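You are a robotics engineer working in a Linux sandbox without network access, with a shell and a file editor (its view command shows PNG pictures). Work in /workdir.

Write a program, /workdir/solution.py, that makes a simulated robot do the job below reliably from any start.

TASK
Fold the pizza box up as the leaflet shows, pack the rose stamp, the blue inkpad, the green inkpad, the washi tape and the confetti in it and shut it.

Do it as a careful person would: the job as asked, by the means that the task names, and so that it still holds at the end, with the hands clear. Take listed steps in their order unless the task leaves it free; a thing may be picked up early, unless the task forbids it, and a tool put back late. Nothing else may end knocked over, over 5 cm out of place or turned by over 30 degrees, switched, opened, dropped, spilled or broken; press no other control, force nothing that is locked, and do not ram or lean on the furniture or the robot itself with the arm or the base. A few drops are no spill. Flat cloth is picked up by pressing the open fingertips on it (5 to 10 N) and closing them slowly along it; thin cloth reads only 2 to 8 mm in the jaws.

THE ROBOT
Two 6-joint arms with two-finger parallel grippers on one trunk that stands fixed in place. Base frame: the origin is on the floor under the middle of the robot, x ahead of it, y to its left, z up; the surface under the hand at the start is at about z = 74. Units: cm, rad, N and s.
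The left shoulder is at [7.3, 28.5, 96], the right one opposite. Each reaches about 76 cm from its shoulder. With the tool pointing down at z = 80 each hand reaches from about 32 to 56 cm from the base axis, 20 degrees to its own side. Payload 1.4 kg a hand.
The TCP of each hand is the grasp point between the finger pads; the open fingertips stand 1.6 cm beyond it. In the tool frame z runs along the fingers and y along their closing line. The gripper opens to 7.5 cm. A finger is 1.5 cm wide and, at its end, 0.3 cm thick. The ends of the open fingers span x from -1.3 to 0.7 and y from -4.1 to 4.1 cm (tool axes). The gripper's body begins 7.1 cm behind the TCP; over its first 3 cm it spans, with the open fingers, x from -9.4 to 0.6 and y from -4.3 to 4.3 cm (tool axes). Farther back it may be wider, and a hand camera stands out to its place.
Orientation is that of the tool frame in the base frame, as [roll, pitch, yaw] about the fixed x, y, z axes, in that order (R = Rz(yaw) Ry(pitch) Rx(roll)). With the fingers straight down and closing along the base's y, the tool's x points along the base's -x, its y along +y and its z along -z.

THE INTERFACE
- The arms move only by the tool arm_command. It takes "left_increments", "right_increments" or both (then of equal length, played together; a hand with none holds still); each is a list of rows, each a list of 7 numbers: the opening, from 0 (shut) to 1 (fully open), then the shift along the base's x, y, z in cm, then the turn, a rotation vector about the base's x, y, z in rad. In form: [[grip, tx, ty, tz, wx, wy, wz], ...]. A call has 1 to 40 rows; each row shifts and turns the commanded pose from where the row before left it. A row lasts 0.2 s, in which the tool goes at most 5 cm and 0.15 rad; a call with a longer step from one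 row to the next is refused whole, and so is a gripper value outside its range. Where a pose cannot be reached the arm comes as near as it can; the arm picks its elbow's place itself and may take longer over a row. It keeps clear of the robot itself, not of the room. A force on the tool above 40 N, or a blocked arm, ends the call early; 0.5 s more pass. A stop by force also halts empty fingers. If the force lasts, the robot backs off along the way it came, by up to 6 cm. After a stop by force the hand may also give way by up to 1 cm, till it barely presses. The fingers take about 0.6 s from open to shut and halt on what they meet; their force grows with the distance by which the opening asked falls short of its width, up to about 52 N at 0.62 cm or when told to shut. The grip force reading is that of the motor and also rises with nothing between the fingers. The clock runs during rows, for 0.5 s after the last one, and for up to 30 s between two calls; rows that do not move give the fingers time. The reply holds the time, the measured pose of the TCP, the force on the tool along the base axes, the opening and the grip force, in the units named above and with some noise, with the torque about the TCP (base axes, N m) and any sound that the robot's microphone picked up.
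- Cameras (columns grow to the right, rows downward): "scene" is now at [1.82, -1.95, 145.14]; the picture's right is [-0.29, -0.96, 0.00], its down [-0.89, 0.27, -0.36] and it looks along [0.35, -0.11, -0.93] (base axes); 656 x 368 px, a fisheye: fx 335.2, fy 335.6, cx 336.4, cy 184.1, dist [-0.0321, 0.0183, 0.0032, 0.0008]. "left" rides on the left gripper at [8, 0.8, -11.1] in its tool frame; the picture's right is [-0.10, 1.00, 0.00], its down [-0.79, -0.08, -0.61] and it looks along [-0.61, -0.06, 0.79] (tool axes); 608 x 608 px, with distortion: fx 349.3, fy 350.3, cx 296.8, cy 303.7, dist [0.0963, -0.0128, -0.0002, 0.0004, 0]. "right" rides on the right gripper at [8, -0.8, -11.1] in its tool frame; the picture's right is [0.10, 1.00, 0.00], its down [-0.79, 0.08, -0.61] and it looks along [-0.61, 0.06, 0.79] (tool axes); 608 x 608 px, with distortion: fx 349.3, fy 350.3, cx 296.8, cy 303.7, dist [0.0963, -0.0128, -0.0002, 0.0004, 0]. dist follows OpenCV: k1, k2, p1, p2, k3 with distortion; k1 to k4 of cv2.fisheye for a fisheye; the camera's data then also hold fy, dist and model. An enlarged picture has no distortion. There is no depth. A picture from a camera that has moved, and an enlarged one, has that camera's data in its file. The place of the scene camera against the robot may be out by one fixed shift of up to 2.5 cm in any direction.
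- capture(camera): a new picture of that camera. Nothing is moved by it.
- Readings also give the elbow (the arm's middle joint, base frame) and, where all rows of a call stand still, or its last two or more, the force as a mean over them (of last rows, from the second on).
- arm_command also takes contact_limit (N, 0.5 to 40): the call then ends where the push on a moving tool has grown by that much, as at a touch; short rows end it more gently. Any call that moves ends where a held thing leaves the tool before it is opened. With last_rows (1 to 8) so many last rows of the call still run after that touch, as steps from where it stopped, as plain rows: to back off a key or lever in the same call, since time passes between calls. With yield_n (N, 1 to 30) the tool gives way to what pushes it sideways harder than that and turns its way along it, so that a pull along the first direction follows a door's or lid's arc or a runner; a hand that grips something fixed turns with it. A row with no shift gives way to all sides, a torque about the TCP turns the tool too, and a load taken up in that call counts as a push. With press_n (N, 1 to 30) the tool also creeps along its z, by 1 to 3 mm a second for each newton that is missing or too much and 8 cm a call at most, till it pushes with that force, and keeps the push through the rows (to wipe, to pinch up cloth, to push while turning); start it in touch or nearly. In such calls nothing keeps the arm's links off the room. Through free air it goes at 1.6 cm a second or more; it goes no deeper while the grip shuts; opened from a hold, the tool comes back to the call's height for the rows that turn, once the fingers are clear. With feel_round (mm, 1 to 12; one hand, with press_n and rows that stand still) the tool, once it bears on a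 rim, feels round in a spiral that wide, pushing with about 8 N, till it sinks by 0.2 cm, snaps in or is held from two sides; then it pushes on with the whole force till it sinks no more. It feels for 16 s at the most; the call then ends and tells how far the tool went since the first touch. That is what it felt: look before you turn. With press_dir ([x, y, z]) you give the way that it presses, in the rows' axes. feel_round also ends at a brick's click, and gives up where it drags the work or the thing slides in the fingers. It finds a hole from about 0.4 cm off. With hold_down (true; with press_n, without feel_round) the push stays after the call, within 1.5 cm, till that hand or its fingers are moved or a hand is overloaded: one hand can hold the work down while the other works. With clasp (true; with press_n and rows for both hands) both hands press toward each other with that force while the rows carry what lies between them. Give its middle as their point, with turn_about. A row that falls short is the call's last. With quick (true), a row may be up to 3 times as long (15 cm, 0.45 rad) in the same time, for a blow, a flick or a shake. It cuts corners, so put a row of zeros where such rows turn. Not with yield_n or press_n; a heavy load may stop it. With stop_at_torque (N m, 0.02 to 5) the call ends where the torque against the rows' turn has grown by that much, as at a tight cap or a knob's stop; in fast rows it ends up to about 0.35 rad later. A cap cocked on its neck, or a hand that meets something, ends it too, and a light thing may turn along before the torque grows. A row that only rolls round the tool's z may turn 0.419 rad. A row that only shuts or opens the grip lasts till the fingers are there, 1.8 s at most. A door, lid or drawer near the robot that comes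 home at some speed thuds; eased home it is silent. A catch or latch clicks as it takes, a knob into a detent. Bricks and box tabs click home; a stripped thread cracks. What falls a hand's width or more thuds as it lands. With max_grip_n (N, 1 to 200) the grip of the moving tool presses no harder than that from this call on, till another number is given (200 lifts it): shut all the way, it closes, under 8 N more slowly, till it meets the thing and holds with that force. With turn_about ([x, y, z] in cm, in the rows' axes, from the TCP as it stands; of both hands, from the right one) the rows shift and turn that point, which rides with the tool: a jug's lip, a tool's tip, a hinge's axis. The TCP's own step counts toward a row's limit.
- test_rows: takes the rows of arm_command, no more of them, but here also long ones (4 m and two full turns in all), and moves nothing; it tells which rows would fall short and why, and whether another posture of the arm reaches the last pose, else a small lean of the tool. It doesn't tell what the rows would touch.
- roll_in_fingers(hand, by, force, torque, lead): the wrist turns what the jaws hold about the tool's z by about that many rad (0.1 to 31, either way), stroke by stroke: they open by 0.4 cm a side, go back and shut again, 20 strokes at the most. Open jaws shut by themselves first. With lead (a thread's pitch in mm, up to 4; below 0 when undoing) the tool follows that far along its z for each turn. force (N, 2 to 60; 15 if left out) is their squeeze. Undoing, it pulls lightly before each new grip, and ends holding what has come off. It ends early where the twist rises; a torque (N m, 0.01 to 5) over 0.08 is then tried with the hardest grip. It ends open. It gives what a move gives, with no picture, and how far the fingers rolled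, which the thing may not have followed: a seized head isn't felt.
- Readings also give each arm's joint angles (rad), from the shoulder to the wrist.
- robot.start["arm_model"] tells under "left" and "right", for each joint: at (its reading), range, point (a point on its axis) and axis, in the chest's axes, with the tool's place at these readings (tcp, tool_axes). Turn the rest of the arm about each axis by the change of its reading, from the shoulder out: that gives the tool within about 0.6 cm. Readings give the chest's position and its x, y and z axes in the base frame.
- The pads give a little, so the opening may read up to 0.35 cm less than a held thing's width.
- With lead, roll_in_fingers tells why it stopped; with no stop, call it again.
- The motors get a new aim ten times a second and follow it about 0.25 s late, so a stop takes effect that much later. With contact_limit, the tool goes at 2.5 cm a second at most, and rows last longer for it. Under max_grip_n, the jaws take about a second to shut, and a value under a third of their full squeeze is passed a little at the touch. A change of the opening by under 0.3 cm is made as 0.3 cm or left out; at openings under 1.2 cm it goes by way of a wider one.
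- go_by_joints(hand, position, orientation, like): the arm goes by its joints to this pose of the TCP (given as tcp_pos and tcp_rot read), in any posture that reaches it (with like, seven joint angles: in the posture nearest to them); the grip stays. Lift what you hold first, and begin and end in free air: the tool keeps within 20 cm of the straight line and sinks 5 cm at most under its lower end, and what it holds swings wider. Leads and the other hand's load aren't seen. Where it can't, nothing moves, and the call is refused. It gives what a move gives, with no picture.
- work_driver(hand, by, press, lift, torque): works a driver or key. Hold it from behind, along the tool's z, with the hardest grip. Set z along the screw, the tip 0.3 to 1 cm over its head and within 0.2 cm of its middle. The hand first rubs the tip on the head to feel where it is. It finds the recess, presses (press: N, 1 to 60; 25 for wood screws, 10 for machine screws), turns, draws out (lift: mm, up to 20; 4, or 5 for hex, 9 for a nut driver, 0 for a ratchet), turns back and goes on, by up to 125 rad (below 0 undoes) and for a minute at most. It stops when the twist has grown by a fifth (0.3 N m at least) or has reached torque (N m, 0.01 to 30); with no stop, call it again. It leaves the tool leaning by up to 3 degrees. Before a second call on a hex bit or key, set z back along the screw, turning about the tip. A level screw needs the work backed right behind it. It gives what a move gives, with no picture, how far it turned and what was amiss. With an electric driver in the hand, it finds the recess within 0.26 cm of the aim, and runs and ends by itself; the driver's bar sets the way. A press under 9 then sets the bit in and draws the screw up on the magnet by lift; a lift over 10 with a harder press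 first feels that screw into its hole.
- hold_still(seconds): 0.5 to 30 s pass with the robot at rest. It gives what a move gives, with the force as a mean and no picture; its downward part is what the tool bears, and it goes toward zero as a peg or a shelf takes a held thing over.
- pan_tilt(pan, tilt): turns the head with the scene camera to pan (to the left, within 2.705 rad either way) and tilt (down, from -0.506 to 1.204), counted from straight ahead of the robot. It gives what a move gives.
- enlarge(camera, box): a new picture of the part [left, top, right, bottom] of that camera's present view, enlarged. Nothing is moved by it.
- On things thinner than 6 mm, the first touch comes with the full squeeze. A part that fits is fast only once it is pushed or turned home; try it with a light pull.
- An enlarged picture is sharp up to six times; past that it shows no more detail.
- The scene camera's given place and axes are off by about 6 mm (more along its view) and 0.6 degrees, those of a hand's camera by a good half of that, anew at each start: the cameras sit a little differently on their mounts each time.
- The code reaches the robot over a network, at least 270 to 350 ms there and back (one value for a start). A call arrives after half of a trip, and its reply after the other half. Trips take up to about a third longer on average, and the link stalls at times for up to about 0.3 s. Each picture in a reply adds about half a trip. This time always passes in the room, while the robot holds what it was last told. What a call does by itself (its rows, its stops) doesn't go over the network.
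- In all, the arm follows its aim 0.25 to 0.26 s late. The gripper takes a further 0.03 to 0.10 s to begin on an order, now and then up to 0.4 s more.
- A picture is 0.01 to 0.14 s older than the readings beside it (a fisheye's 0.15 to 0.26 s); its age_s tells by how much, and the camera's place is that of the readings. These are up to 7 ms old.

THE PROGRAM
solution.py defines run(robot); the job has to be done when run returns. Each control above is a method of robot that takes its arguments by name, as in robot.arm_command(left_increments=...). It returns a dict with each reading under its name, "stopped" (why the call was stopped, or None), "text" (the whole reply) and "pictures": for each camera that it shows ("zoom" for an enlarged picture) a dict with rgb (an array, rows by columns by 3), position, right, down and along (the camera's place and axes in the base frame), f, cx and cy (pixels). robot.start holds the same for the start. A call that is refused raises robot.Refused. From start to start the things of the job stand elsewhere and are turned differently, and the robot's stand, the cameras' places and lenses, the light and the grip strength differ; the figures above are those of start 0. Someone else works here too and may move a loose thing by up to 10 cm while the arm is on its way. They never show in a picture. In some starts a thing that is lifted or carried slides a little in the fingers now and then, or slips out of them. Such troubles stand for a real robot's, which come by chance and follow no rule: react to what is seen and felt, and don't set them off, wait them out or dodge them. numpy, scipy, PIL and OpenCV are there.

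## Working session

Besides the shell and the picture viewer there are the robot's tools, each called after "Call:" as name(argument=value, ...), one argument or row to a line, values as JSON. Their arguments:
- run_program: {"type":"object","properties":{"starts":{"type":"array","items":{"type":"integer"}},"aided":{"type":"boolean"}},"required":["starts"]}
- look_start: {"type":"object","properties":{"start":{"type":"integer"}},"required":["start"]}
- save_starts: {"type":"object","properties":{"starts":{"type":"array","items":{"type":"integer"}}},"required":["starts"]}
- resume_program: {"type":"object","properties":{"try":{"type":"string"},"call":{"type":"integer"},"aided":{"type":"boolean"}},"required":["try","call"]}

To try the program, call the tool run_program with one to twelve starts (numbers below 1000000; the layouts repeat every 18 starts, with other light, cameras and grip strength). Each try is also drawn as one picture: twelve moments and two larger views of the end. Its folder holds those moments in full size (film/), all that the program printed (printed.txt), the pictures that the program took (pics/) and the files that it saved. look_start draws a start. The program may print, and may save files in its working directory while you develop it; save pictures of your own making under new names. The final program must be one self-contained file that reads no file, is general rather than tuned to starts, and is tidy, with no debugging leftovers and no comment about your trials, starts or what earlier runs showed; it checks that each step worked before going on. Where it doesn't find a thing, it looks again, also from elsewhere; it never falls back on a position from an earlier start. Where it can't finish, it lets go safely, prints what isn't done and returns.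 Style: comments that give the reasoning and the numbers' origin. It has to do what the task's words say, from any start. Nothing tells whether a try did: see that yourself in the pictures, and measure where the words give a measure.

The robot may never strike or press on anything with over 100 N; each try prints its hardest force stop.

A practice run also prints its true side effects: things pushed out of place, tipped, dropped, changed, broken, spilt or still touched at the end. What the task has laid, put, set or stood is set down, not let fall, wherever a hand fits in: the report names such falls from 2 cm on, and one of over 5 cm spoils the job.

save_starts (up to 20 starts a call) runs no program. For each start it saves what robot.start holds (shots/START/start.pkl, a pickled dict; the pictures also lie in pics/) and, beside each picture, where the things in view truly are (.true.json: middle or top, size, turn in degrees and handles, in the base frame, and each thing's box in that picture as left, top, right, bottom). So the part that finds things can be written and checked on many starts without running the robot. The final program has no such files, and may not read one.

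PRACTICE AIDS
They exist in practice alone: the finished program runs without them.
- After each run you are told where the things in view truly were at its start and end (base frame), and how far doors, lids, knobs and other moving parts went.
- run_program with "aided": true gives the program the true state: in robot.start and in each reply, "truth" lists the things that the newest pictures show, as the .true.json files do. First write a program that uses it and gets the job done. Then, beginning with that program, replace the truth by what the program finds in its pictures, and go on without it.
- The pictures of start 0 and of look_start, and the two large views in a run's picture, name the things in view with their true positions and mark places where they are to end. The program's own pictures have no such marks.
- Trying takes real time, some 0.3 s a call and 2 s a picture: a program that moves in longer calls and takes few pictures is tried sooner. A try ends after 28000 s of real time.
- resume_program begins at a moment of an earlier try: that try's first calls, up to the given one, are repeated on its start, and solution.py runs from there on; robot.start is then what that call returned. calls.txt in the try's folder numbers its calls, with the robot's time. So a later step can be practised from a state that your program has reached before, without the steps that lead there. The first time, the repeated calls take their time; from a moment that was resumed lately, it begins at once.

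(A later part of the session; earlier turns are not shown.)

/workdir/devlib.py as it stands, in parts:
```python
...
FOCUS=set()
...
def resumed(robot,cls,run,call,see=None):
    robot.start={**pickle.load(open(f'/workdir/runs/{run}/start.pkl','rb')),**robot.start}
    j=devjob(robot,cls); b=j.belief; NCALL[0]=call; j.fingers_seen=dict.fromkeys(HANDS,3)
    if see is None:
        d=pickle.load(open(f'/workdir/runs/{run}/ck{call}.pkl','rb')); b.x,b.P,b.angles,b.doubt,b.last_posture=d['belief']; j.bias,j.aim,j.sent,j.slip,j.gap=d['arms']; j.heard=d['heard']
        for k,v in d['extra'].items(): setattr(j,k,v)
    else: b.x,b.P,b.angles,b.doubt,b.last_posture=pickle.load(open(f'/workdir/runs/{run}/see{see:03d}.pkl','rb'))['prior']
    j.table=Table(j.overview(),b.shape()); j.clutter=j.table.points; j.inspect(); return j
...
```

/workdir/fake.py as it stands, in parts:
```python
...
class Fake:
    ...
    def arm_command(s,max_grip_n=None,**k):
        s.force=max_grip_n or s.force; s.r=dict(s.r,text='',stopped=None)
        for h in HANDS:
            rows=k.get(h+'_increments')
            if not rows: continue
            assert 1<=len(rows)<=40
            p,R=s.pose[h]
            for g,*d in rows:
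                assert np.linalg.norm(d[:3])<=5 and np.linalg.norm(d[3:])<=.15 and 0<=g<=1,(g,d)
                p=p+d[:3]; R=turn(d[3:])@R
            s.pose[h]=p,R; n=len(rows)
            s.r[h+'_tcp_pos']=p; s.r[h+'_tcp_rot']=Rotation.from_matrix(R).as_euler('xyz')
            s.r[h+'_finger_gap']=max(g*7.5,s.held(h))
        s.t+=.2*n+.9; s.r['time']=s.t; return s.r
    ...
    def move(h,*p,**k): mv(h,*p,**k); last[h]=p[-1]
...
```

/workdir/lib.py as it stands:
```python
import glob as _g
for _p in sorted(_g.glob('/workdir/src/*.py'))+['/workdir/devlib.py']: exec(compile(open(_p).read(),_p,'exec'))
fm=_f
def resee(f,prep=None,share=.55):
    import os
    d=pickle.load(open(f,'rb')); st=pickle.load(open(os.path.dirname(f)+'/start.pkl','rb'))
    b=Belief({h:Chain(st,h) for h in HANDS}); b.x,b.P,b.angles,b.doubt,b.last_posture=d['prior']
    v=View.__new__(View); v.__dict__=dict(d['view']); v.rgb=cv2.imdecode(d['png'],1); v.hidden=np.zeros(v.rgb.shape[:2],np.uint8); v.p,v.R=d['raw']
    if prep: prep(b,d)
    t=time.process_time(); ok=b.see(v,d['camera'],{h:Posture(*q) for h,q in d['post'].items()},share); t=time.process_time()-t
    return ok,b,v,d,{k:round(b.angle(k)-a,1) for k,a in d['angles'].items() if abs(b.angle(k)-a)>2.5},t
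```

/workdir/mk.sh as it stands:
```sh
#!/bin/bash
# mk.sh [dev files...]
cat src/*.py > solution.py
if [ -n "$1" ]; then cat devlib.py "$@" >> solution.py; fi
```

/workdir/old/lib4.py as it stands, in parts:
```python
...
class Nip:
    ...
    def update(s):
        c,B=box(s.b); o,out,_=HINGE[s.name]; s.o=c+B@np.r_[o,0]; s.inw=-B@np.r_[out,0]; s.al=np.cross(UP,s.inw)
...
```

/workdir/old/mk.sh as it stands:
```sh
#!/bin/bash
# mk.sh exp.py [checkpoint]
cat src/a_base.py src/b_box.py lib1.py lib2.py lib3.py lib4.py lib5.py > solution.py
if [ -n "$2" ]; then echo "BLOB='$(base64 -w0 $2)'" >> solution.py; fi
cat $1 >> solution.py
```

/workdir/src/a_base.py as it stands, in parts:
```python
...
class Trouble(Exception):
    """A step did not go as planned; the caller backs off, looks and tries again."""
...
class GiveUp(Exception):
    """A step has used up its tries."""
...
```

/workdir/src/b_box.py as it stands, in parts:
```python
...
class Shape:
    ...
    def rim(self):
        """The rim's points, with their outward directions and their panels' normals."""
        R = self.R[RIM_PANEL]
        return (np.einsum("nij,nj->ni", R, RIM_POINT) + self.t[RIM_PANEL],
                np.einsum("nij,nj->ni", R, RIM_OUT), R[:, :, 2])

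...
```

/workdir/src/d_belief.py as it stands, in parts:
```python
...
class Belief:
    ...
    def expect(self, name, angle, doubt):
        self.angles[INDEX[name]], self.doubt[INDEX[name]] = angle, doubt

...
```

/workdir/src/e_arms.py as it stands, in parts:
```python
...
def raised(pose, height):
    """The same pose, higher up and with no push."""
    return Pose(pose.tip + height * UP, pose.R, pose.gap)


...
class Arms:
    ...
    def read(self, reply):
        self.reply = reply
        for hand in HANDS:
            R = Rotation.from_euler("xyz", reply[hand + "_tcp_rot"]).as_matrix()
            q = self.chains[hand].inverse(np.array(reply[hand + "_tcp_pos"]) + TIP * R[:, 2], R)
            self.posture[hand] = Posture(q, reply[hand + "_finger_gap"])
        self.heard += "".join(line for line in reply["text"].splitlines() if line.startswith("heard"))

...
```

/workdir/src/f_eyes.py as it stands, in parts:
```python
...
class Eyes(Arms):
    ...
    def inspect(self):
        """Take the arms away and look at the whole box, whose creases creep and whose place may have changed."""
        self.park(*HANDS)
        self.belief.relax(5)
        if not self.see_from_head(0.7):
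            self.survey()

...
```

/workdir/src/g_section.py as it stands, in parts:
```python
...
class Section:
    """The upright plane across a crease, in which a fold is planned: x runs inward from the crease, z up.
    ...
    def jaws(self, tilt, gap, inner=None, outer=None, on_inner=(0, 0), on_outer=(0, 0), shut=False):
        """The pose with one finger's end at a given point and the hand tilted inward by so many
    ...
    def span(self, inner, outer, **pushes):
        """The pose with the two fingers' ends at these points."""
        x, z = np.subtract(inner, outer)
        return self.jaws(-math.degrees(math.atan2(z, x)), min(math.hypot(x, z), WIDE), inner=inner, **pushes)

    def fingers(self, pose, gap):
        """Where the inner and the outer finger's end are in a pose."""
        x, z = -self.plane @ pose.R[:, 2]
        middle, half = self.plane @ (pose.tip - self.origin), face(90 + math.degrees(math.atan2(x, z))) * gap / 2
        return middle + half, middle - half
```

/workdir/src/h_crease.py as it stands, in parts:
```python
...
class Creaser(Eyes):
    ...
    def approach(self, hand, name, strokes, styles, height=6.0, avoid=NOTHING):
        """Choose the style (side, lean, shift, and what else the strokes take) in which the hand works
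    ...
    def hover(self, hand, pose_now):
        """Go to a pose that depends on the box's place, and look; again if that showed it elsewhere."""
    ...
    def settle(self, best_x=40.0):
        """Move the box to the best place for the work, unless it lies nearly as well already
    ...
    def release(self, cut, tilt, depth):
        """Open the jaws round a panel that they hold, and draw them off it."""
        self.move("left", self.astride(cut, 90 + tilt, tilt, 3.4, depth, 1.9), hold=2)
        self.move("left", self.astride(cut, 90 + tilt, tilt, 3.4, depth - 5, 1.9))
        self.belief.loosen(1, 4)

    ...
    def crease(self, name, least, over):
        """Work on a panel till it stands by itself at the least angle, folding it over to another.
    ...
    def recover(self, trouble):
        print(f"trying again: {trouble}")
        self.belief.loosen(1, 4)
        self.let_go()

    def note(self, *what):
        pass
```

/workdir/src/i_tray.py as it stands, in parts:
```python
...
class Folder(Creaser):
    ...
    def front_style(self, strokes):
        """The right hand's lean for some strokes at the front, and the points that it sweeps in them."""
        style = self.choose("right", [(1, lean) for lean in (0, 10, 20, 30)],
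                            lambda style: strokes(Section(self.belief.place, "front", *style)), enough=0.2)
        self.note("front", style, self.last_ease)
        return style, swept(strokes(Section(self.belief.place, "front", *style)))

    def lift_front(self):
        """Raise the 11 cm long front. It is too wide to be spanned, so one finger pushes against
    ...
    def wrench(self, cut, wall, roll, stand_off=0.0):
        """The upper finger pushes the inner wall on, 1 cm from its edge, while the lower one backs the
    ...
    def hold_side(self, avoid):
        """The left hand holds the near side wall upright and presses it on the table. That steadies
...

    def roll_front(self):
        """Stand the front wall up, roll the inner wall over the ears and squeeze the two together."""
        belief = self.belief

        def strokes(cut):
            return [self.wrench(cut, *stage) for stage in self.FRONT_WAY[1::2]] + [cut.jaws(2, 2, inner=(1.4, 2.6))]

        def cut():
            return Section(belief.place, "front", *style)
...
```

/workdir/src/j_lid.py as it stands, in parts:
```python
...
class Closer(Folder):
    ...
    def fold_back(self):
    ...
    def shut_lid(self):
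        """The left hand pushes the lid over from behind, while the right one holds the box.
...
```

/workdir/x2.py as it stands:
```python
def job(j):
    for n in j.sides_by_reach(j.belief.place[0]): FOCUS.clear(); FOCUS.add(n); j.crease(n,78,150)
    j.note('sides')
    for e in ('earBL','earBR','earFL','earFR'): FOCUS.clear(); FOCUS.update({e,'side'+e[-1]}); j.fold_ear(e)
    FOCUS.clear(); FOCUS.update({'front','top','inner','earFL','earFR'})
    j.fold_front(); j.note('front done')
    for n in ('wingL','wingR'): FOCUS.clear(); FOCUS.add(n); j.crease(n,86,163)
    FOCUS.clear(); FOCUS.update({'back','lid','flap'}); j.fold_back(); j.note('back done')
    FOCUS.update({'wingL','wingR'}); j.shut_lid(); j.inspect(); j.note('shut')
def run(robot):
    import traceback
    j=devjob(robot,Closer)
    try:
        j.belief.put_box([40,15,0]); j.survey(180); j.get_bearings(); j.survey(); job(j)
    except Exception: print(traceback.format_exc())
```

```bash
cd /workdir && cut -c1-240 runs/070_start13/log.txt
```

```text
634/278 front [1 20] 0.23 | earFL=88 [39.4 19.2 -3]
634/278 style sideL [1 33 3.2 -12] 0.14 | earFL=88 [39.4 19.2 -3]
646/282 pinch 0.17 -12 [] 33 | earFL=88 front=41 top=1 [39.6 19.2 -3]
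670/299 low [[1.66 0.7] [-1.03 0.78]] 2.69 [0.8 1.5 3.8] 0.6 1.7  | earFL=90 front=89 top=96 inner=66 earFR=90 sideR=90 [39.7 19.2 -3]
673/301 shut [[0.42 1.1] [-0.29 1.13]] 0.71 [-1.2 -3.4 -1.8] 45.7 2.18  | earFL=90 front=90 top=77 inner=103 earFR=90 sideR=89 [39.7 19.3 -2]
675/303 loaded [[-0.12 0.83] [-0.83 0.87]] 0.71 [1 5.2 3.2] 45.5 2.8  | earFL=90 front=90 top=77 inner=103 earFR=90 sideR=89 [39.7 19.2 -3]
678/305 leaning [[-0.11 0.64] [-1.95 0.76]] 1.84 [-0.8 0.6 3.4] 2.2 3.89  | earFL=90 front=90 top=80 inner=101 earFR=90 sideR=89 [39.7 19.2 -3]
680/307 off [[1.06 1.19] [-1.34 1.29]] 2.41 [-1 -1.1 -1] 0.1 2.36  | earFL=90 front=90 top=80 inner=99 earFR=90 sideR=89 [39.7 19.2 -3]
686/310 press 4 [[0.62 4.67] [-1.05 3.33]] 2.14 [0.4 0.3 3.8] 1.4 -38.81  | earFL=90 front=90 top=82 inner=97 earFR=90 sideR=89 [39.7 19.2 -3]
689/312 press 8 [[0.68 4.38] [-1.02 3.02]] 2.18 [0.2 0.9 7.6] 2.9 -38.54 heard: click, click | earFL=90 front=90 top=84 inner=95 earFR=90 sideR=89 [39.7 19.2 -3]
700/317 end heard: click, click [0 88.87 64.55 42.06 0.19 0.1 -0.08 89.39 88.84 87.16 0.05 88.23 87.28 85.12 0.21] | earFL=90 front=90 top=84 inner=95 earFR=90 sideR=89 [39.7 19.2 -3]
```

```bash
cd /workdir && python - <<'E'
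s=open('src/i_tray.py').read()
a=s.index("    def roll_front(self):")
s=s[:a]+'''    def roll_front(self, press):
        """Stand the front wall up, roll the inner wall over the ears and lock it in the bottom."""
        belief = self.belief

        def strokes(cut):
            return [self.wrench(cut, *stage) for stage in self.FRONT_WAY[1::2]] + [cut.jaws(3, 2, inner=(0.7, 1.4))]

        def cut():
            return Section(belief.place, "front", *style)

        def state():
            return belief.angle("front"), np.clip(belief.angle("top") + belief.angle("inner"), 0, 150)

        def ready():
            pose = self.wrench(cut(), *state(), stand_off=1.0)
            return pose._replace(tip=pose.tip - 4 * pose.R[:, 2])

        style, sweep = self.front_style(strokes)
        held = self.hold_side(sweep)
        self.hover("right", ready)
        wall, roll = state()
        way = [(max(w, wall), max(r, roll)) for w, r in self.FRONT_WAY if r > roll or w > wall]
        if roll > 45:  # pressed on now, the inner wall would drag the ears along and come down on them
            way = [(w, roll, 1.0) for w in (65, 80, 93) if w > wall] + [(w, r) for w, r in way if r > roll]
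        for name, angle in (("front", 62), ("top", 50), ("inner", 50)):
            belief.expect(name, angle, 18)
        self.move("right", *[self.wrench(cut(), *stage) for stage in [(wall, roll, 1.0)] + way], step=1.1)
        self.lock_front(cut(), press)
        self.release(*held)

    def lock_front(self, cut, press):
        """Squeeze the inner wall upright, let its tabs sink into their slots and press them home."""
        # The tabs have to be scraped along the bottom, which takes a hard squeeze low down.
        self.move("right", cut.span((2.3, 1.4), (-0.3, 1.4), on_inner=(-2, -press)), step=1, hold=2, squeeze=45)
        self.move("right", cut.jaws(2, 0.74, inner=(0.66, 1.4), shut=True), hold=5)
        self.note("shut", self.posture["right"].gap)
        if not 0.55 < self.posture["right"].gap < 0.95:  # the double wall is 0.74 cm thick
            raise Trouble("the inner wall doesn't go down")
        # The squeeze holds the tabs up, and let go at once they would skid out over the slots' rim.
        # So the inner finger goes on leaning on the wall, and strokes it downward, as the jaws open.
        finger, _ = cut.fingers(self.pose("right"), 0.72)
        leaning = cut.jaws(3, 1.8, inner=finger, on_inner=(-4, -5))
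        self.move("right", leaning._replace(gap=0), hold=1)
        self.move("right", leaning, hold=6)
        self.note("leaning")
        self.move("right", cut.jaws(2, 2.4, inner=finger + (0.8, -0.3)), cut.jaws(-10, 2.4, inner=(1.4, 4.2)),
                  raised(self.saddle(cut, 0), 0.7), step=1.5, squeeze=40)
        for force in (4, 8, 12):
            if self.heard.count("click") < 2:
                self.move("right", self.saddle(cut, force), step=0.5, hold=2)
                self.note("press", force, self.heard)
        self.leave_front(cut)

    @staticmethod
    def saddle(cut, force):
        """The tilted, slightly open jaws sit on the front wall's top like a V and press it down."""
        return cut.jaws(-40, 2.2, inner=(1.1, 4.8), on_inner=(0, -force))

    def hold_front(self, force):
        cut, = self.approach("right", "front", lambda cut: [self.saddle(cut, force)], [(1, lean) for lean in (0, 12, -12, 24)], 5)
        self.move("right", raised(self.saddle(cut, 0), 1.7), step=2)
        self.move("right", self.saddle(cut, force), step=0.4, hold=2)
        return cut

    def leave_front(self, cut):
        self.move("right", self.saddle(cut, 0), cut.jaws(-45, 2.2, inner=(-1, 6.3)), cut.jaws(-45, 2.2, inner=(-5, 7.5)), step=2.5)

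    def fold_front(self):
        """Work on the front till the tabs have clicked and the wall is seen to stand by itself."""
        belief = self.belief
        for tries in range(10):
            self.note("front is", belief.angles[1:4], self.heard)
            try:
                if belief.angle("front") < 84:
                    self.settle()
                self.heard = ""
                if belief.angle("front") < 22:
                    self.lift_front()
                else:
                    self.roll_front(4 + min(tries, 5))
            except Trouble as trouble:
                self.recover(trouble)
            if "click" in self.heard:
                for name, angle in (("front", 90), ("top", 84), ("inner", 96)):
                    belief.expect(name, angle, 2)
                for name in ("earFL", "earFR", "sideL", "sideR"):
                    belief.expect(name, 89, 2)
            self.inspect()
            if belief.angle("front") >= 84:  # only the inner wall, standing on its tabs, holds it so
                belief.expect("top", 84, 2)
                belief.expect("inner", 96, 2)
                if "click" in self.heard:
                    return
        raise GiveUp("the front wall doesn't lock")

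'''
open('src/i_tray.py','w').write(s)
E
cat > x4.py <<'E'
@guarded
def run(robot):
    j=resumed(robot,Closer,'061_start13',275,54); FOCUS.update({'front','top','inner','earFL','earFR','sideR'})
    j.fold_front(); j.note('front done')
    for n in ('wingL','wingR'): FOCUS.clear(); FOCUS.add(n); j.crease(n,86,163)
    FOCUS.clear(); FOCUS.update({'back','lid','flap'}); j.fold_back(); j.note('back done')
    FOCUS.update({'wingL','wingR'}); j.shut_lid(); j.inspect(); j.note('shut',j.belief.angles)
E
./mk.sh x4.py; cat t8.py; python t8.py 2 | tail -40
```

```text
from fake import *
exec(open('x2.py').read())
k=int(sys.argv[1]); j=fakejob(k,Closer,eval(sys.argv[2]) if len(sys.argv)>2 else None)
def lift(name,_l=j.lift): a=j.belief.angle(name); _l(name); j.belief.expect(name,12 if a<5 else 22,1)
j.lift=lift
t=time.process_time(); job(j); print('cpu',time.process_time()-t)
590 leaning
596 press 4 
599 press 8 
602 press 12 
612 front is [62 50 50] 
612 front [1 10] 0.31
612 style sideL [1 33 3.2 -12] 0.14
621 pinch 0.16 -12 [] 33
637 shut 0.72
641 leaning
647 press 4 
650 press 8 
653 press 12 
663 front is [62 50 50] 
663 front [1 10] 0.31
663 style sideL [1 33 3.2 -12] 0.14
672 pinch 0.16 -12 [] 33
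688 shut 0.72
692 leaning
698 press 4 
701 press 8 
703 press 12 
714 front is [62 50 50] 
714 front [1 10] 0.31
714 style sideL [1 33 3.2 -12] 0.14
723 pinch 0.16 -12 [] 33
739 shut 0.72
743 leaning
749 press 4 
752 press 8 
754 press 12 
765 front is [62 50 50] 
765 front [1 10] 0.31
765 style sideL [1 33 3.2 -12] 0.14
774 pinch 0.16 -12 [] 33
790 shut 0.72
794 leaning
800 press 4 
803 press 8 
805 press 12 Traceback (most recent call last):
  File "/workdir/t8.py", line 6, in <module>
    t=time.process_time(); job(j); print('cpu',time.process_time()-t)
                           ~~~^^^
  File "<string>", line 6, in job
  File "/workdir/src/i_tray.py", line 260, in fold_front
    raise GiveUp("the front wall doesn't lock")
lib.GiveUp: the front wall doesn't lock
```

```bash
cd /workdir && sed -i "s/s.r=dict(s.r,text='',stopped=None)/s.r=dict(s.r,text='heard: click, click' if s.force==45 else '',stopped=None)/" fake.py && python t8.py 2 | tail -32
```

```text
524 bent
532 angle wingR 64.8
532 style wingR [1 0 0] 0.56
541 nip 4.59 163 5 0
548 angle wingR 87.8
548 style flap [-1 0 0 40] 0.45
554 lift 5.7 [[0.88 -3.81] [-4.82 -4.04]] 40 0
557 lifted 5.7
563 style flap [-1 0 0 40] 0.45
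569 lift 5.7 [[0.87 -3.81] [-4.82 -4.04]] 40 0
572 lifted 5.7
578 style front [1 0] 0.72
588 style flap [-1 20 0 -25] 0.11
595 pinch 0.16 -25 [] 20
595 raise 0.11
600 lid up
612 back done
612 shut [-1 15] 0.18
612 style front [1 0] 0.72
630 half
634 off
637 guide [61 70 3.2 0.7]
638 guide [63 85 3.2 1.4]
640 guide [64 98 3.2 2]
641 guide [67 112 3.2 2.5]
643 tuck 73 [2.06 7.3]
644 tuck 80 [1.76 6.5]
645 tuck 80 [1.16 6.2]
647 tuck 84 [0.56 6.2]
651 pressed
659 shut
cpu 7.503116636
```

Call:
resume_program(
  try="061_start13",
  call=275,
  aided=true,
)

```text
start 13: the program ran to its end; ended at 1450 s after 356 calls; force stops 0; side effects: none; picture: runs/071_start13/film.png
truly, at the start (base frame, cm): pizza box middle [52.3, 23.0, 74.1], turned -2.0 degrees; rose stamp middle [45.7, -13.5, 75.4], turned 23.0 degrees; pizza box inside top [52.3, 23.1, 74.2], turned -2.0 degrees; blue inkpad middle [43.4, -6.7, 75.3], turned 14.0 degrees; green inkpad middle [50.2, -4.6, 75.3], turned 21.0 degrees; washi tape middle [52.5, -11.4, 75.3], turned 18.0 degrees; confetti middle [51.2, -19.4, 75.4], turned 18.0 degrees; pizza box left front ear middle [41.3, 13.7, 74.1], turned to -0.0 degrees (shut 90.0, open 0.0); pizza box left side middle [41.6, 23.3, 74.1], turned to -0.0 degrees (shut 90.0, open 0.0); pizza box front wall middle [52.0, 13.3, 74.1], turned to -0.0 degrees (shut 90.0, open 0.0); pizza box wall top middle [51.9, 10.5, 74.1], turned to -0.0 degrees (shut 90.0, open 0.0); pizza box left back ear middle [42.0, 32.9, 74.1], turned to 0.0 degrees (shut 90.0, open 0.0); pizza box inner wall middle [51.8, 7.6, 74.1], turned to -0.0 degrees (shut 90.0, open 0.0); pizza box back wall middle [52.7, 32.6, 74.1], turned to -0.0 degrees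 (shut 90.0, open 0.0); pizza box left lid wing middle [43.3, 42.5, 74.1], turned to 0.0 degrees (shut 90.0, open 0.0); pizza box right front ear middle [62.6, 12.9, 74.1], turned to -0.0 degrees (shut 90.0, open 0.0)
truly, at the end (base frame, cm): pizza box middle [39.6, 9.2, 74.2], turned -1.0 degrees; rose stamp middle [46.5, -15.3, 75.4], turned 21.0 degrees; pizza box inside top [39.7, 9.4, 74.3], turned -1.0 degrees; blue inkpad middle [44.2, -8.3, 75.3], turned 12.0 degrees; green inkpad middle [51.1, -6.2, 75.3], turned 20.0 degrees; washi tape middle [53.3, -13.2, 75.3], turned 16.0 degrees; confetti middle [51.7, -21.0, 75.4], turned 16.0 degrees; pizza box lid flap middle [40.3, 34.7, 81.2], turned to 34.7 degrees (shut 90.0, open 0.0); pizza box left lid wing middle [32.3, 27.2, 78.7], turned to 87.7 degrees (shut 90.0, open 0.0); pizza box lid middle [40.1, 27.5, 76.7], turned to 24.3 degrees (shut 90.0, open 0.0); pizza box right lid wing middle [48.4, 26.9, 78.6], turned to 70.5 degrees (shut 90.0, open 0.0); pizza box left back ear middle [34.6, 16.3, 76.7], turned to 86.2 degrees (shut 90.0, open 0.0); pizza box back wall middle [39.9, 18.9, 74.2], turned to -1.4 degrees (shut 90.0, open 0.0)
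truly, parts that move: pizza box left front ear turns from 90 (shut) to 0 (open) degrees: -0 at the start, -0 to 90 on the way, 89.6 at the end; pizza box left side turns from 90 (shut) to 0 (open) degrees: -0 at the start, -0 to 91.5 on the way, 91.4 at the end; pizza box front wall turns from 90 (shut) to 0 (open) degrees: -0 at the start, -0 to 90.5 on the way, 89.5 at the end; pizza box wall top turns from 90 (shut) to 0 (open) degrees: -0 at the start, -0 to 98 on the way, 85.2 at the end; pizza box left back ear turns from 90 (shut) to 0 (open) degrees: 0 at the start, 0 to 88.4 on the way, 86.2 at the end; pizza box inner wall turns from 90 (shut) to 0 (open) degrees: -0 at the start, -0 to 106.9 on the way, 94 at the end; pizza box back wall turns from 90 (shut) to 0 (open) degrees: -0 at the start, -1.7 to 0.6 on the way, -1.4 at the end; pizza box left lid wing turns from 90 (shut) to 0 (open) degrees: 0 at the start, 0 to 162.2 on the way, 87.7 at the end
```

```bash
cd /workdir && cut -c1-220 runs/071_start13/log.txt
```

```text
634/278 front is [40.07 3.84 0.11]  | earFL=88 [39.4 19.2 -3]
634/278 front [1 20] 0.25 | earFL=88 [39.4 19.2 -3]
634/278 style sideL [1 33 3.2 -12] 0.14 | earFL=88 [39.4 19.2 -3]
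646/282 pinch 0.17 -12 [] 33 | earFL=88 front=41 top=1 [39.3 19.2 -3]
664/290 shut 0.71 | earFL=90 front=90 top=73 inner=107 earFR=90 sideR=89 [39.3 19.3 -3]
668/292 leaning | earFL=90 front=90 top=82 inner=99 earFR=90 sideR=89 [39.2 19.2 -3]
675/294 press 4  | earFL=90 front=90 top=84 inner=96 earFR=90 sideR=89 [39.2 19.2 -3]
678/295 press 8 heard: click, click | earFL=90 front=90 top=84 inner=95 earFR=90 sideR=89 [39.2 19.2 -3]
688/300 front done | earFL=90 front=90 top=84 inner=95 earFR=90 sideR=89 [39.2 19.1 -3]
688/300 angle wingL 0.05 | wingL=0 [39.2 19.1 -3]
688/300 style wingL [1 0 0 40] 0.19 | wingL=0 [39.2 19.1 -3]
698/304 touch [-0.67 -0.24 0.11] | wingL=0 [39.2 19.1 -3]
707/306 lift 4.96 [[0.15 -0.01] [-4.81 -0.22]] 40 0 | wingL=0 [39.1 19.1 -3]
709/307 lifted 4.08 | wingL=13 [39.2 19.1 -4]
717/311 angle wingL 13.29 | wingL=13 [39.2 19.1 -4]
717/311 style wingL [1 0 0 40] 0.18 | wingL=13 [39.2 19.1 -4]
728/315 touch [-0.66 -0.35 0.07] | wingL=13 [39.2 19.1 -4]
736/317 lift 4.79 [[0.1 -0.06] [-4.69 -0.24]] 40 0 | wingL=13 [39.1 19.1 -4]
738/318 lifted 3.94 | wingL=53 [39.3 19 -5]
746/322 angle wingL 22.66 | wingL=23 [39.3 19 -5]
746/322 style wingL [1 0 0 -20 38] 0.11 | wingL=23 [39.3 19 -5]
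759/326 pinch 0.17 -20 [38] 0 | wingL=67 [39.8 19.4 -5]
762/327 bent | wingL=126 [39.7 19.3 -4]
773/332 angle wingL 64.28 | wingL=65 [39.4 19.3 -5]
773/332 style wingL [1 0 0] 0.23 | wingL=65 [39.4 19.3 -5]
783/336 touch [-0.41 -0.33 0.04] | wingL=64 [39.4 19.3 -5]
788/339 nip 4.59 163 5 0 | wingL=155 [39.2 19.3 -5]
797/343 angle wingL 80.31 | wingL=81 [39.2 19.3 -5]
797/343 settle [38.81 19.5 -0.09] 4.11 [40 15.25 -0.04] 0.03 | wingL=81 [39.2 19.3 -5]
797/343 style sideL [1 0 0 -12 -12] 0.47 | wingL=81 [39.2 19.3 -5]
809/347 pinch 0.17 -12 [-12] 0 | wingL=81 [38.9 19.5 -5]
819/352 style wingL [1 0 0] 0.39 | wingL=81 [39.9 15.4 -3]
829/356 touch [-0.4 -0.24 0.04] | wingL=81 [39.9 15.4 -3]
834/359 nip 4.59 166 6 0 | wingL=162 [39.6 15.3 -3]
843/363 angle wingL 87.66 | wingL=89 [39.6 15.3 -3]
843/363 angle wingR 0.26 | wingR=1 [39.6 15.3 -3]
843/363 style wingR [1 0 0 40] 0.45 | wingR=1 [39.6 15.3 -3]
852/367 touch [-0.19 0.11 -0.02] | wingR=1 [39.6 15.3 -3]
860/369 lift 5.98 [[1.04 -0.08] [-4.93 -0.32]] 40 0 | wingR=1 [40.1 15.3 -3]
862/370 lifted 4.93 | wingR=13 [40 15.3 -3]
868/374 angle wingR 13.96 | wingR=13 [40 15.3 -3]
868/374 style wingR [1 0 0 40] 0.44 | wingR=13 [40 15.3 -3]
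877/378 touch [-0.2 0.07 0] | wingR=13 [40 15.3 -3]
886/380 lift 5.85 [[0.85 -0.06] [-4.99 -0.3]] 40 0 | wingR=13 [40.7 15.3 -3]
888/381 lifted 4.59 | wingR=23 [40.3 15.2 -2]
895/385 angle wingR 20.41 | wingR=23 [40.3 15.2 -2]
895/385 style wingR [1 0 0 -12 38] 0.11 | wingR=23 [40.3 15.2 -2]
905/389 pinch 0.17 -12 [38] 0 | wingR=77 [40.2 15.1 -1]
908/390 bent | wingR=127 [40.8 15.3 -2]
916/395 angle wingR 63.54 | wingR=65 [40.7 15.2 -1]
916/395 style wingR [1 0 0] 0.56 | wingR=65 [40.7 15.2 -1]
925/399 touch [-0.48 0.04 -0.08] | wingR=65 [40.6 15.2 -1]
930/402 nip 4.59 163 5 0 | wingR=166 [40.7 15.3 -1]
936/406 angle wingR 86.91 | wingR=88 [40.6 15.2 -1]
936/406 style flap [-1 0 0 40] 0.45 | flap=0 lid=0 back=-0 [40.6 15.2 -1]
945/410 touch [-0.1 -0 0.06] | flap=0 lid=0 back=-0 [40.6 15.2 -1]
953/412 lift 5.78 [[0.7 -0.01] [-5.07 -0.21]] 40 0 | flap=0 lid=0 back=-0 [40.6 15.8 -1]
955/413 lifted 4.79 | flap=10 lid=0 back=-0 [40.6 15.5 -1]
961/417 style flap [-1 0 0 40] 0.45 | flap=10 lid=0 back=-0 [40.3 15 -1]
970/421 touch [-0.2 -0.11 0.03] | flap=10 lid=0 back=-0 [40.3 15 -1]
978/423 lift 5.85 [[0.59 -0.01] [-5.25 -0.21]] 40 0 | flap=10 lid=-0 back=-0 [40.3 15.7 -2]
981/424 lifted 4.66 | flap=22 lid=0 back=-0 [40.3 15 -2]
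986/428 style front [1 0] 0.43 | flap=22 lid=-0 back=0 [40.3 14.9 -2]
   see#29 right True [159 237] {'front': -8, 'earFR': 7} [-0.4 0.2 -0.1]
1000/432 style flap [-1 30 0 -25] 0.37 | flap=22 lid=-0 back=0 [40.3 14.9 -2]
   see#30 left True [107 128] {'front': -8, 'earFR': 7} [-0.4 0.3 -0.1]
1008/436 pinch 0.17 -25 [] 30 | flap=61 lid=1 back=0 [40.2 14.4 -2]
1008/436 raise 0.37 | flap=61 lid=1 back=0 [40.2 14.4 -2]
1013/437 lid up | flap=28 lid=84 back=0 [40.3 13.6 -1]
   see#31 scene False [164 423] {'flap': 10, 'lid': -24, 'back': 44} [-1 6.4 -0.1]
1031/449 settle [40.49 8.97 -0.05] 4.26 [40 15.25 -0.04] 0.03 | flap=35 lid=29 back=-1 [40.9 8.7 -2]
1031/449 style sideL [1 0 0 -12 -12] 0.59 | flap=35 lid=29 back=-1 [40.9 8.7 -2]
1045/453 pinch 0.17 -12 [-12] 0 | flap=35 lid=29 back=-1 [40.5 8.6 -3]
1056/458 style front [1 0] 0.43 | flap=35 lid=30 back=-1 [39.9 14.9 -2]
   see#35 right True [169 239] {'front': -8} [-0.5 0.3 -0.1]
1068/462 style flap [-1 30 0 -25] 0.37 | flap=35 lid=30 back=-1 [39.9 14.7 -2]
   see#36 left True [112 130] {'front': -8} [-0.4 0.5 -0.1]
1077/466 pinch 0.17 -25 [] 30 | flap=60 lid=6 back=-1 [39.8 14.6 -2]
1077/466 raise 0.37 | flap=60 lid=6 back=-1 [39.8 14.6 -2]
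1082/467 lid up | flap=27 lid=86 back=-1 [39.9 13.2 -2]
   see#37 scene False [139 470] {'flap': 16, 'lid': -24, 'back': 44} [-1.5 6.9 -0.1]
1100/479 settle [40.61 8.39 -0.04] 10.85 [40 15.25 -0.04] 0.03 | flap=29 lid=29 back=-1 [41 8.2 -2]
1100/479 style sideL [1 0 0 -12 -12] 0.59 | flap=29 lid=29 back=-1 [41 8.2 -2]
1114/483 pinch 0.17 -12 [-12] 0 | flap=29 lid=29 back=-1 [40.7 8.1 -2]
1124/488 style front [1 0] 0.44 | flap=29 lid=30 back=-1 [39.7 15.1 -1]
   see#41 right True [161 232] {'front': -8} [-0.4 0.2 -0.6]
1137/492 style flap [-1 30 0 -25] 0.35 | flap=29 lid=30 back=-2 [39.6 14.5 -1]
   see#42 left True [66 107] {'front': -8, 'flap': -6} [-0.6 1.1 1.3]
1145/496 pinch 0.17 -25 [] 30 | flap=61 lid=6 back=-2 [39.9 14.3 -3]
1145/496 raise 0.35 | flap=61 lid=6 back=-2 [39.9 14.3 -3]
1150/497 lid up | flap=25 lid=88 back=-2 [40.3 13.8 -1]
   see#43 scene False [159 420] {'flap': 10, 'lid': -24, 'back': 45} [-1.3 6.2 -1.7]
1168/509 style front [1 0] 0.39 | flap=35 lid=29 back=-2 [40.6 9.1 0]
1182/513 style flap [-1 38 0 -25] 0.32 | flap=35 lid=29 back=-2 [40.6 8.9 0]
1190/517 pinch 0.17 -25 [] 38 | flap=60 lid=6 back=-2 [40.6 8.9 0]
1190/517 raise 0.32 | flap=60 lid=6 back=-2 [40.6 8.9 0]
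  STOP in move:928 < raise_back:1730 < fold_back:1746 < run:1924 rows 21 tip [40.21 12.75 94.38] z [0.62 0.58 -0.53] F [-1.5, 3.8, 0.0] q [0.83 0.55 1.46 1.18 2.55 0.59] call 518 ['left hand out of reach, approached as f
trying again: out of reach
  STOP in move:928 < let_go:1424 < recover:1431 < fold_back:1748 rows 4 tip [39.15 0.84 75.76] z [-0.02 0.57 -0.82] F [0.3, -0.2, -0.6] q [0.51 0.83 1.66 0.31 1.06 0.61] call 520 ['right hand out of reach, approached as 
while letting go: out of reach
   see#47 scene False [93 276] {'flap': 10, 'lid': -30} [-0.3 6.5 -15.4]
1207/528 settle [39.97 3.14 0.26] 161.32 [40 15.25 -0.04] 0.03 | flap=34 lid=34 back=-2 [40.5 2.9 15]
1207/528 style sideL [1 0 0 -12 -12] 0.57 | flap=34 lid=34 back=-2 [40.5 2.9 15]
1220/532 pinch 0.17 -12 [-12] 0 | flap=34 lid=34 back=-1 [40 3 16]
1232/537 style front [1 0] 0.72 | flap=34 lid=30 back=-0 [39.6 15.2 -1]
   see#51 right True [168 234] {'front': -8} [-0.5 0.2 0.3]
1245/541 style flap [-1 30 0 -25] 0.33 | flap=34 lid=30 back=-2 [39.6 14.8 0]
   see#52 left True [100 122] {'front': -8} [-0.4 0.7 -0.7]
1253/545 pinch 0.17 -25 [] 30 | flap=58 lid=7 back=-2 [39.5 14.7 0]
1253/545 raise 0.33 | flap=58 lid=7 back=-2 [39.5 14.7 0]
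1258/546 lid up | flap=22 lid=87 back=-2 [39.6 14 -1]
   see#53 scene False [167 424] {'flap': 10, 'lid': -24, 'back': 44} [-0.7 6 0.3]
1276/558 style front [1 0] 0.45 | flap=35 lid=29 back=-1 [39.9 9.4 -1]
1290/562 style flap [-1 38 0 -25] 0.32 | flap=35 lid=29 back=-2 [39.9 9 0]
1299/566 pinch 0.17 -25 [] 38 | flap=60 lid=7 back=-2 [39.8 8.8 0]
1299/566 raise 0.32 | flap=60 lid=7 back=-2 [39.8 8.8 0]
  STOP in move:928 < raise_back:1730 < fold_back:1746 < run:1924 rows 21 tip [39.5 12.78 94.85] z [0.62 0.58 -0.53] F [-1.9, 3.4, -0.7] q [0.85 0.53 1.48 1.2 2.55 0.6] call 567 ['left hand out of reach, approached as far
trying again: out of reach
  STOP in move:928 < let_go:1424 < recover:1431 < fold_back:1748 rows 4 tip [38.34 1.01 75.52] z [-0.02 0.57 -0.82] F [-3.2, -0.8, -1.3] q [0.53 0.82 1.7 0.28 1.07 0.64] call 569 ['right hand out of reach, approached as 
while letting go: out of reach
1311/571 settle [40.19 7.43 -0.01] 6.47 [40 15.25 -0.04] 0.03 | flap=35 lid=27 back=-1 [40.7 7.2 -1]
1311/571 style sideL [1 0 0 -12 -12] 0.59 | flap=35 lid=27 back=-1 [40.7 7.2 -1]
1323/575 pinch 0.17 -12 [-12] 0 | flap=35 lid=27 back=-1 [40.2 7.2 -1]
1334/580 style front [1 0] 0.52 | flap=35 lid=27 back=-1 [39.5 14.9 -2]
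   see#60 right True [166 239] {'front': -8} [-0.5 0.2 0.3]
1346/584 style flap [-1 30 0 -25] 0.34 | flap=35 lid=27 back=-1 [39.4 14.5 -2]
   see#61 left True [107 123] {'front': -8, 'earFR': 6} [-0.4 0.7 0.3]
1355/588 pinch 0.17 -25 [] 30 | flap=54 lid=12 back=-1 [39.2 14.6 -1]
1355/588 raise 0.34 | flap=54 lid=12 back=-1 [39.2 14.6 -1]
1360/589 lid up | flap=21 lid=86 back=-1 [39.4 13.9 -3]
   see#62 scene False [160 421] {'flap': 10, 'lid': -22, 'back': 44} [-0.4 5.7 1.3]
1378/601 settle [38.92 9.67 -0.05] 4.05 [40 15.25 -0.04] 0.03 | flap=35 lid=27 back=-1 [39.4 9.4 -3]
1378/601 style sideL [1 0 0 -12 -12] 0.52 | flap=35 lid=27 back=-1 [39.4 9.4 -3]
1392/605 pinch 0.17 -12 [-12] 0 | flap=35 lid=27 back=-1 [39.1 9.2 -3]
1402/610 style front [1 0] 0.53 | flap=35 lid=28 back=-0 [39.7 15 -1]
   see#66 right True [169 236] {'front': -8} [-0.4 0.2 -0.3]
1416/614 style flap [-1 30 0 -25] 0.34 | flap=35 lid=28 back=-0 [39.8 15.1 -1]
   see#67 left True [114 126] {'front': -9} [-0.5 0.1 -0.3]
1424/618 pinch 0.17 -25 [] 30 | flap=56 lid=11 back=-0 [39.7 15.7 -1]
1424/618 raise 0.34 | flap=56 lid=11 back=-0 [39.7 15.7 -1]
1429/619 lid up | flap=22 lid=85 back=-0 [39.6 14 -1]
   see#68 scene False [160 421] {'flap': 10, 'lid': -19, 'back': 44} [-0.3 6 -0.3]
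Traceback (most recent call last):
  File "solution.py", line 1913, in run
    try: f(robot)
         ~^^^^^^^
  File "solution.py", line 1924, in run
    FOCUS.clear(); FOCUS.update({'back','lid','flap'}); j.fold_back(); j.note('back done')
                                                        ~~~~~~~~~~~^^
  File "solution.py", line 1750, in fold_back
    raise GiveUp("the back wall doesn't come up")
<run_path>.GiveUp: the back wall doesn't come up
```

```bash
cd /workdir && ls runs/071_start13/film runs/071_start13/pics | head -40; ls runs/071_start13/ck*; grep -n "" runs/071_start13/calls.txt | sed -n 430,442p | cut -c1-200; sed -n '/^def run/,$p' runs/047_start16/solution.py | cut -c1-250; cut -c1-200 runs/047_start16/printed.txt | sed -n 22,50p
```

```text
runs/071_start13/film:
00_632s.png
01_707s.png
02_787s.png
03_920s.png
04_1032s.png
05_1094s.png
06_1162s.png
07_1171s.png
08_1275s.png
09_1349s.png
10_1381s.png
11_1450s.png

runs/071_start13/pics:
323_zoom.json
323_zoom.png
324_scene.json
324_scene.png
326_zoom.json
326_zoom.png
328_left.json
328_left.png
332_left.json
332_left.png
335_right.json
335_right.png
349_zoom.json
349_zoom.png
351_left.json
351_left.png
361_zoom.json
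361_zoom.png
363_left.json
363_left.png
373_zoom.json
373_zoom.png
375_left.json
375_left.png
383_zoom.json
runs/071_start13/ck278.pkl
runs/071_start13/ck300.pkl
runs/071_start13/ck311.pkl
runs/071_start13/ck322.pkl
runs/071_start13/ck332.pkl
runs/071_start13/ck343.pkl
runs/071_start13/ck352.pkl
runs/071_start13/ck363.pkl
runs/071_start13/ck374.pkl
runs/071_start13/ck385.pkl
runs/071_start13/ck395.pkl
runs/071_start13/ck406.pkl
runs/071_start13/ck417.pkl
runs/071_start13/ck428.pkl
runs/071_start13/ck449.pkl
runs/071_start13/ck458.pkl
runs/071_start13/ck479.pkl
runs/071_start13/ck488.pkl
runs/071_start13/ck509.pkl
runs/071_start13/ck528.pkl
runs/071_start13/ck537.pkl
runs/071_start13/ck558.pkl
runs/071_start13/ck571.pkl
runs/071_start13/ck580.pkl
runs/071_start13/ck601.pkl
runs/071_start13/ck610.pkl
runs/071_start13/ck631.pkl
430:430 994.0 s capture
431:431 995.9 s arm_command
432:432 999.7 s arm_command
433:433 1002.2 s arm_command
434:434 1002.5 s capture
435:435 1005.5 s arm_command
436:436 1008.4 s arm_command
437:437 1013.4 s arm_command
438:438 1016.0 s arm_command
439:439 1017.4 s arm_command
440:440 1018.6 s arm_command
441:441 1020.6 s arm_command
442:442 1025.1 s arm_command
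def run(robot):
    b=restore(robot,BLOB); look(b,'left')
    flat(Nip(b,'left','right lid wing'),a=4.6,forces=((155,3),(165,6)))
    n=Nip(b,'left','lid flap')
    for k in range(4):
        n.lift(touch=k==0,Tm=25 if k==0 else 33)
        if ang(b,n.name)>16: break
    n.pinch(ang(b,n.name),-25); n.tilt(0); look(b)
    m=Nip(b,'right','front wall',side=1); r=np.radians; b.local['right']=np.zeros(3)
    b.path('right',[m.pt(r(-40),2.2,0,10)]); look(b,'right')
    b.path('right',[m.pt(r(-40),2.2,1.1,6.5)],step=2); b.path('right',[m.pt(r(-40),2.2,1.1,4.8,4)],step=.4,hold=1); fsay(m,'V'); look(b,'right'); print(n.hh,n.side)
    checkpoint(b,'pinched')
    look(b,'left'); cB=box(b); h='left'
    def say(t):
        look(b,'right'); tip=(b.true(h)[0]-cB[0])@cB[1]; print(t,tip[1:],b.force(h)[1:],((b.true('right')[0]-cB[0])@cB[1])[1:],b.force('right')[1:],tstr(b.last).replace('LFE=90 ','').replace('FW=90 WT=84 IW=95',''))
    V=lambda vz,T,g,F=(0,0),u=-.3,lean=0:vpose(b,cB,u,vz,T,g,F,lean=lean)
    P=lambda be,ga,s,off,T,F=(0,0):V(lidpt(be,ga,s,off),T,0,F,lean=15)
    n=Nip(b,'right','front wall',side=1); r=np.radians
    b.path(h,[V(fl(be,ga,90+T-be-ga,3.0),T,0) for be,ga,T in [(10,5,8),(25,8,15),(45,10,25),(25,6,0)]],step=2)
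    b.path(h,[V(fl(22,4,60,3),0,.6)],hold=2); b.path(h,[V(fl(22,4,60,8),0,.6)]); look(b); print(tstr(b.last))
    b.path(h,[V(lidpt(20,3,13.2)+[5,9],-20,0,lean=25),V(lidpt(20,3,13.2)+[4,-1],-45,0,lean=25),V(lidpt(20,3,11.5,-1.5),-55,0,lean=25)]); say('behind')
    for be,ga,T in [(40,8,-55),(60,8,-45),(80,10,-35),(90,15,-30),(90,35,-25),(90,46,-25)]:
        b.path(h,[P(be,ga,10,-.4,T)],step=2); say(f'{be} {ga}')
    checkpoint(b,'half')
    G=lambda vz,T=-45:n.pt(r(T),0,vz[0]+7.06,vz[1])
    b.path('right',[n.pt(r(-40),2.2,1.1,6),n.pt(r(-45),2.2,-4,7.5),G([-12,13]),G([-10,16.5]),G(fl(90,46,45,3.2,-1.5))],hold=1); say('above')
    for ga,th in [(48,55),(52,70),(56,85),(60,98),(67,102),(73,102)]:
        b.play({'right':(lambda t:(t[0][-1:]*1,t[1][-1:]))(b.track('right',[G(fl(90,ga,th,3.1,-.3))])),h:(lambda t:(t[0][-1:]*1,t[1][-1:]))(b.track(h,[P(90,ga,10,-.3,-25)]))},hold=1); say(f'g {ga} {th}')
    b.path('right',[G([-9,7.5]),G([-12,12])],step=2); say('g3')
    for be,ga,T in [(90,83,-20),(90,89,-20)]:
        b.path(h,[P(be,ga,10,-.2,T,(0,-1))],step=1); say(f'{be} {ga}')
    b.path(h,[P(90,90,10,0,-20,(0,-10))],hold=2); say('press')
    for z in (1.5,3,6):
        b.path(h,[P(90,90,10,-z,-20)],step=1);say('free')
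    b.path(h,[P(90,90,0,-16,-20)]); say('free')
    b.last=robot.hold_still(seconds=20); look(b); say('wait')
    checkpoint(b,'shut'); b.save()
1.5008029150710196 -1
CHECKPOINT pinched 1147.6
front wall [(np.float64(78.15747106040307), 1)]
box [40.3, 13.0, 74.1] -2.0 t0 LS=89 RS=90 LBE=88 FW=90 WT=84 IW=96 FL=51 LW=84 RW=93
behind [23.91  5.07] [3.7 1.7] [-7.06  4.44] [-2.2  5.5] box [40.4, 12.9, 74.1] -2.0 t0 LS=89 RS=90 FW=90 WT=84 IW=96 BW=2 FL=111 LW=84 RW=93
40 8 [18.06 10.33] [ 3.4 -3. ] [-7.06  4.44] [-1.1  5.7] box [40.4, 12.9, 74.1] -2.0 t0 LS=89 RS=90 FW=90 WT=84 IW=96 BW=10 LID=1 FL=63 LW=84 RW=93
60 8 [13.91 13.52] [ 2.2 -1.3] [-7.05  4.44] [-1.6  4.8] box [40.4, 12.9, 74.1] -2.0 t0 LS=89 RS=90 LBE=88 FW=90 WT=84 IW=96 LID=1 FL=63 LW=84 RW=93
80 10 [ 8.33 15.03] [ 2.4 -0.4] [-7.06  4.44] [-0.8  5. ] box [40.4, 12.9, 74.1] -2.0 t0 LS=89 RS=90 LBE=88 RBE=87 FW=90 WT=84 IW=96 BW=10 LID=1 LW=84
90 15 [ 4.85 14.9 ] [0.2 1.3] [-7.05  4.44] [-2.3  5.4] box [40.4, 12.9, 74.1] -2.0 t0 LS=89 RS=90 LBE=88 RBE=87 FW=90 WT=84 IW=96 BW=10 LID=1 LW=84
90 35 [ 1.58 13.92] [2.1 0.3] [-7.05  4.44] [-1.6  5.6] box [40.4, 12.9, 74.1] -2.0 t0 LS=89 RS=90 LBE=88 RBE=87 FW=90 WT=84 IW=96 BW=9 LID=1 LW=84
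90 46 [ 0.04 12.69] [0.5 1.8] [-7.05  4.43] [-0.9  5.7] box [40.4, 12.9, 74.1] -2.0 t0 LS=89 RS=90 LBE=88 RBE=87 FW=90 WT=84 IW=96 BW=9 LID=1
CHECKPOINT half 1171.0
above [ 0.06 12.7 ] [-0.1  0.1] [-5.77 16.06] [-0.5  0. ] box [40.4, 13.0, 74.1] -3.0 t0 LS=89 RS=90 LBE=88 RBE=87 FW=90 WT=84 IW=96 BW=9 LID=1 LW=84
g 48 55 [-0.28 12.37] [1.3 0.7] [-5.89 14.03] [-0.1  0.1] box [40.4, 13.0, 74.1] -3.0 t0 LS=89 RS=90 LBE=88 RBE=87 FW=90 WT=84 IW=96 BW=9 LID=1 LW=84
g 52 70 [-0.69 11.64] [0.2 0.5] [-6.09 12.21] [0.6 0.5] box [40.4, 13.0, 74.1] -3.0 t0 LS=89 RS=90 LBE=88 RBE=87 FW=90 WT=84 IW=96 BW=9 LID=1 LW=84
g 56 85 [-1.01 11.3 ] [0.7 0.9] [-6.09 10.64] [1.2 1.1] box [40.4, 13.0, 74.1] -3.0 t0 LS=89 RS=90 LBE=88 RBE=87 FW=90 WT=84 IW=96 BW=9 LID=1
g 60 98 [-1.42 10.71] [0.4 0.7] [-5.81  9.34] [-0.7  0. ] box [40.4, 13.0, 74.1] -3.0 t0 LS=89 RS=90 LBE=88 RBE=87 FW=90 WT=84 IW=96 BW=9 LID=1
g 67 102 [-1.98  9.58] [ 0.8 -0.5] [-5.9   7.58] [0.4 1. ] box [40.4, 13.0, 74.1] -3.0 t0 LS=89 RS=90 LBE=88 RBE=87 FW=90 WT=84 IW=96 BW=9 LID=1
g 73 102 [-2.43  8.6 ] [0.5 0.5] [-6.03  6.29] [-0.6  0.9] box [40.4, 13.0, 74.1] -3.0 t0 LS=89 RS=90 LBE=88 RBE=87 FW=90 WT=84 IW=96 BW=9 LID=1
g3 [-2.43  8.6 ] [ 0.5 -0.1] [-11.92  11.76] [ 2.1 -2.4] box [40.4, 13.0, 74.1] -3.0 t0 LS=89 RS=90 LBE=88 RBE=87 FW=90 WT=84 IW=96 BW=9 LID=1
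90 83 [-2.56  6.38] [2.4 1. ] [-11.92  11.71] [ 0.7 -1.3] box [40.4, 13.0, 74.1] -3.0 t0 LS=89 RS=90 LBE=88 RBE=87 FW=90 WT=84 IW=96 BW=9 LID=1
90 89 [-2.74  5.41] [1.9 0.6] [-11.93  11.71] [0.8 0. ] box [40.4, 13.0, 74.1] -3.0 t0 LS=89 RS=90 LBE=88 RBE=87 FW=90 WT=84 IW=96 BW=9 LID=1
press [-0.83  2.54] [0.7 0.7] [-11.93  11.71] [-0.1 -0.3] box [40.4, 13.0, 74.1] -3.0 t0 LS=89 RS=90 LBE=88 RBE=87 FW=90 WT=84 IW=96 BW=9 LID=1 LW=84
free [-2.76  6.36] [ 1.7 -1. ] [-11.93  11.72] [ 0.6 -1.1] box [40.4, 13.0, 74.1] -3.0 t0 LS=89 RS=90 LBE=88 RBE=87 FW=90 WT=84 IW=96 BW=9 LID=1
free [-2.8   7.83] [0.3 0.3] [-11.94  11.72] [0.8 0. ] box [40.4, 13.0, 74.1] -3.0 t0 LS=89 RS=90 LBE=88 RBE=87 FW=90 WT=84 IW=96 BW=9 LID=1
free [-2.84 10.76] [ 0.1 -0.7] [-11.94  11.72] [ 0.8 -1.5] box [40.4, 13.0, 74.1] -3.0 t0 LS=89 RS=90 LBE=88 RBE=87 FW=90 WT=84 IW=96 BW=9 LID=1
free [ 7.19 20.81] [-0.6 -1.1] [-11.95  11.72] [ 0.9 -1.1] box [40.4, 13.0, 74.1] -3.0 t0 LS=89 RS=90 LBE=88 RBE=87 FW=90 WT=84 IW=96 BW=9 LW=84
wait [ 7.18 20.86] [-0.6 -0.5] [-12.    11.76] [ 0.5 -1.1] box [40.4, 13.0, 74.1] -3.0 t0 LS=89 RS=90 LBE=88 RBE=87 FW=90 WT=84 IW=96 BW=9 LW=84
CHECKPOINT shut 1224.7
```

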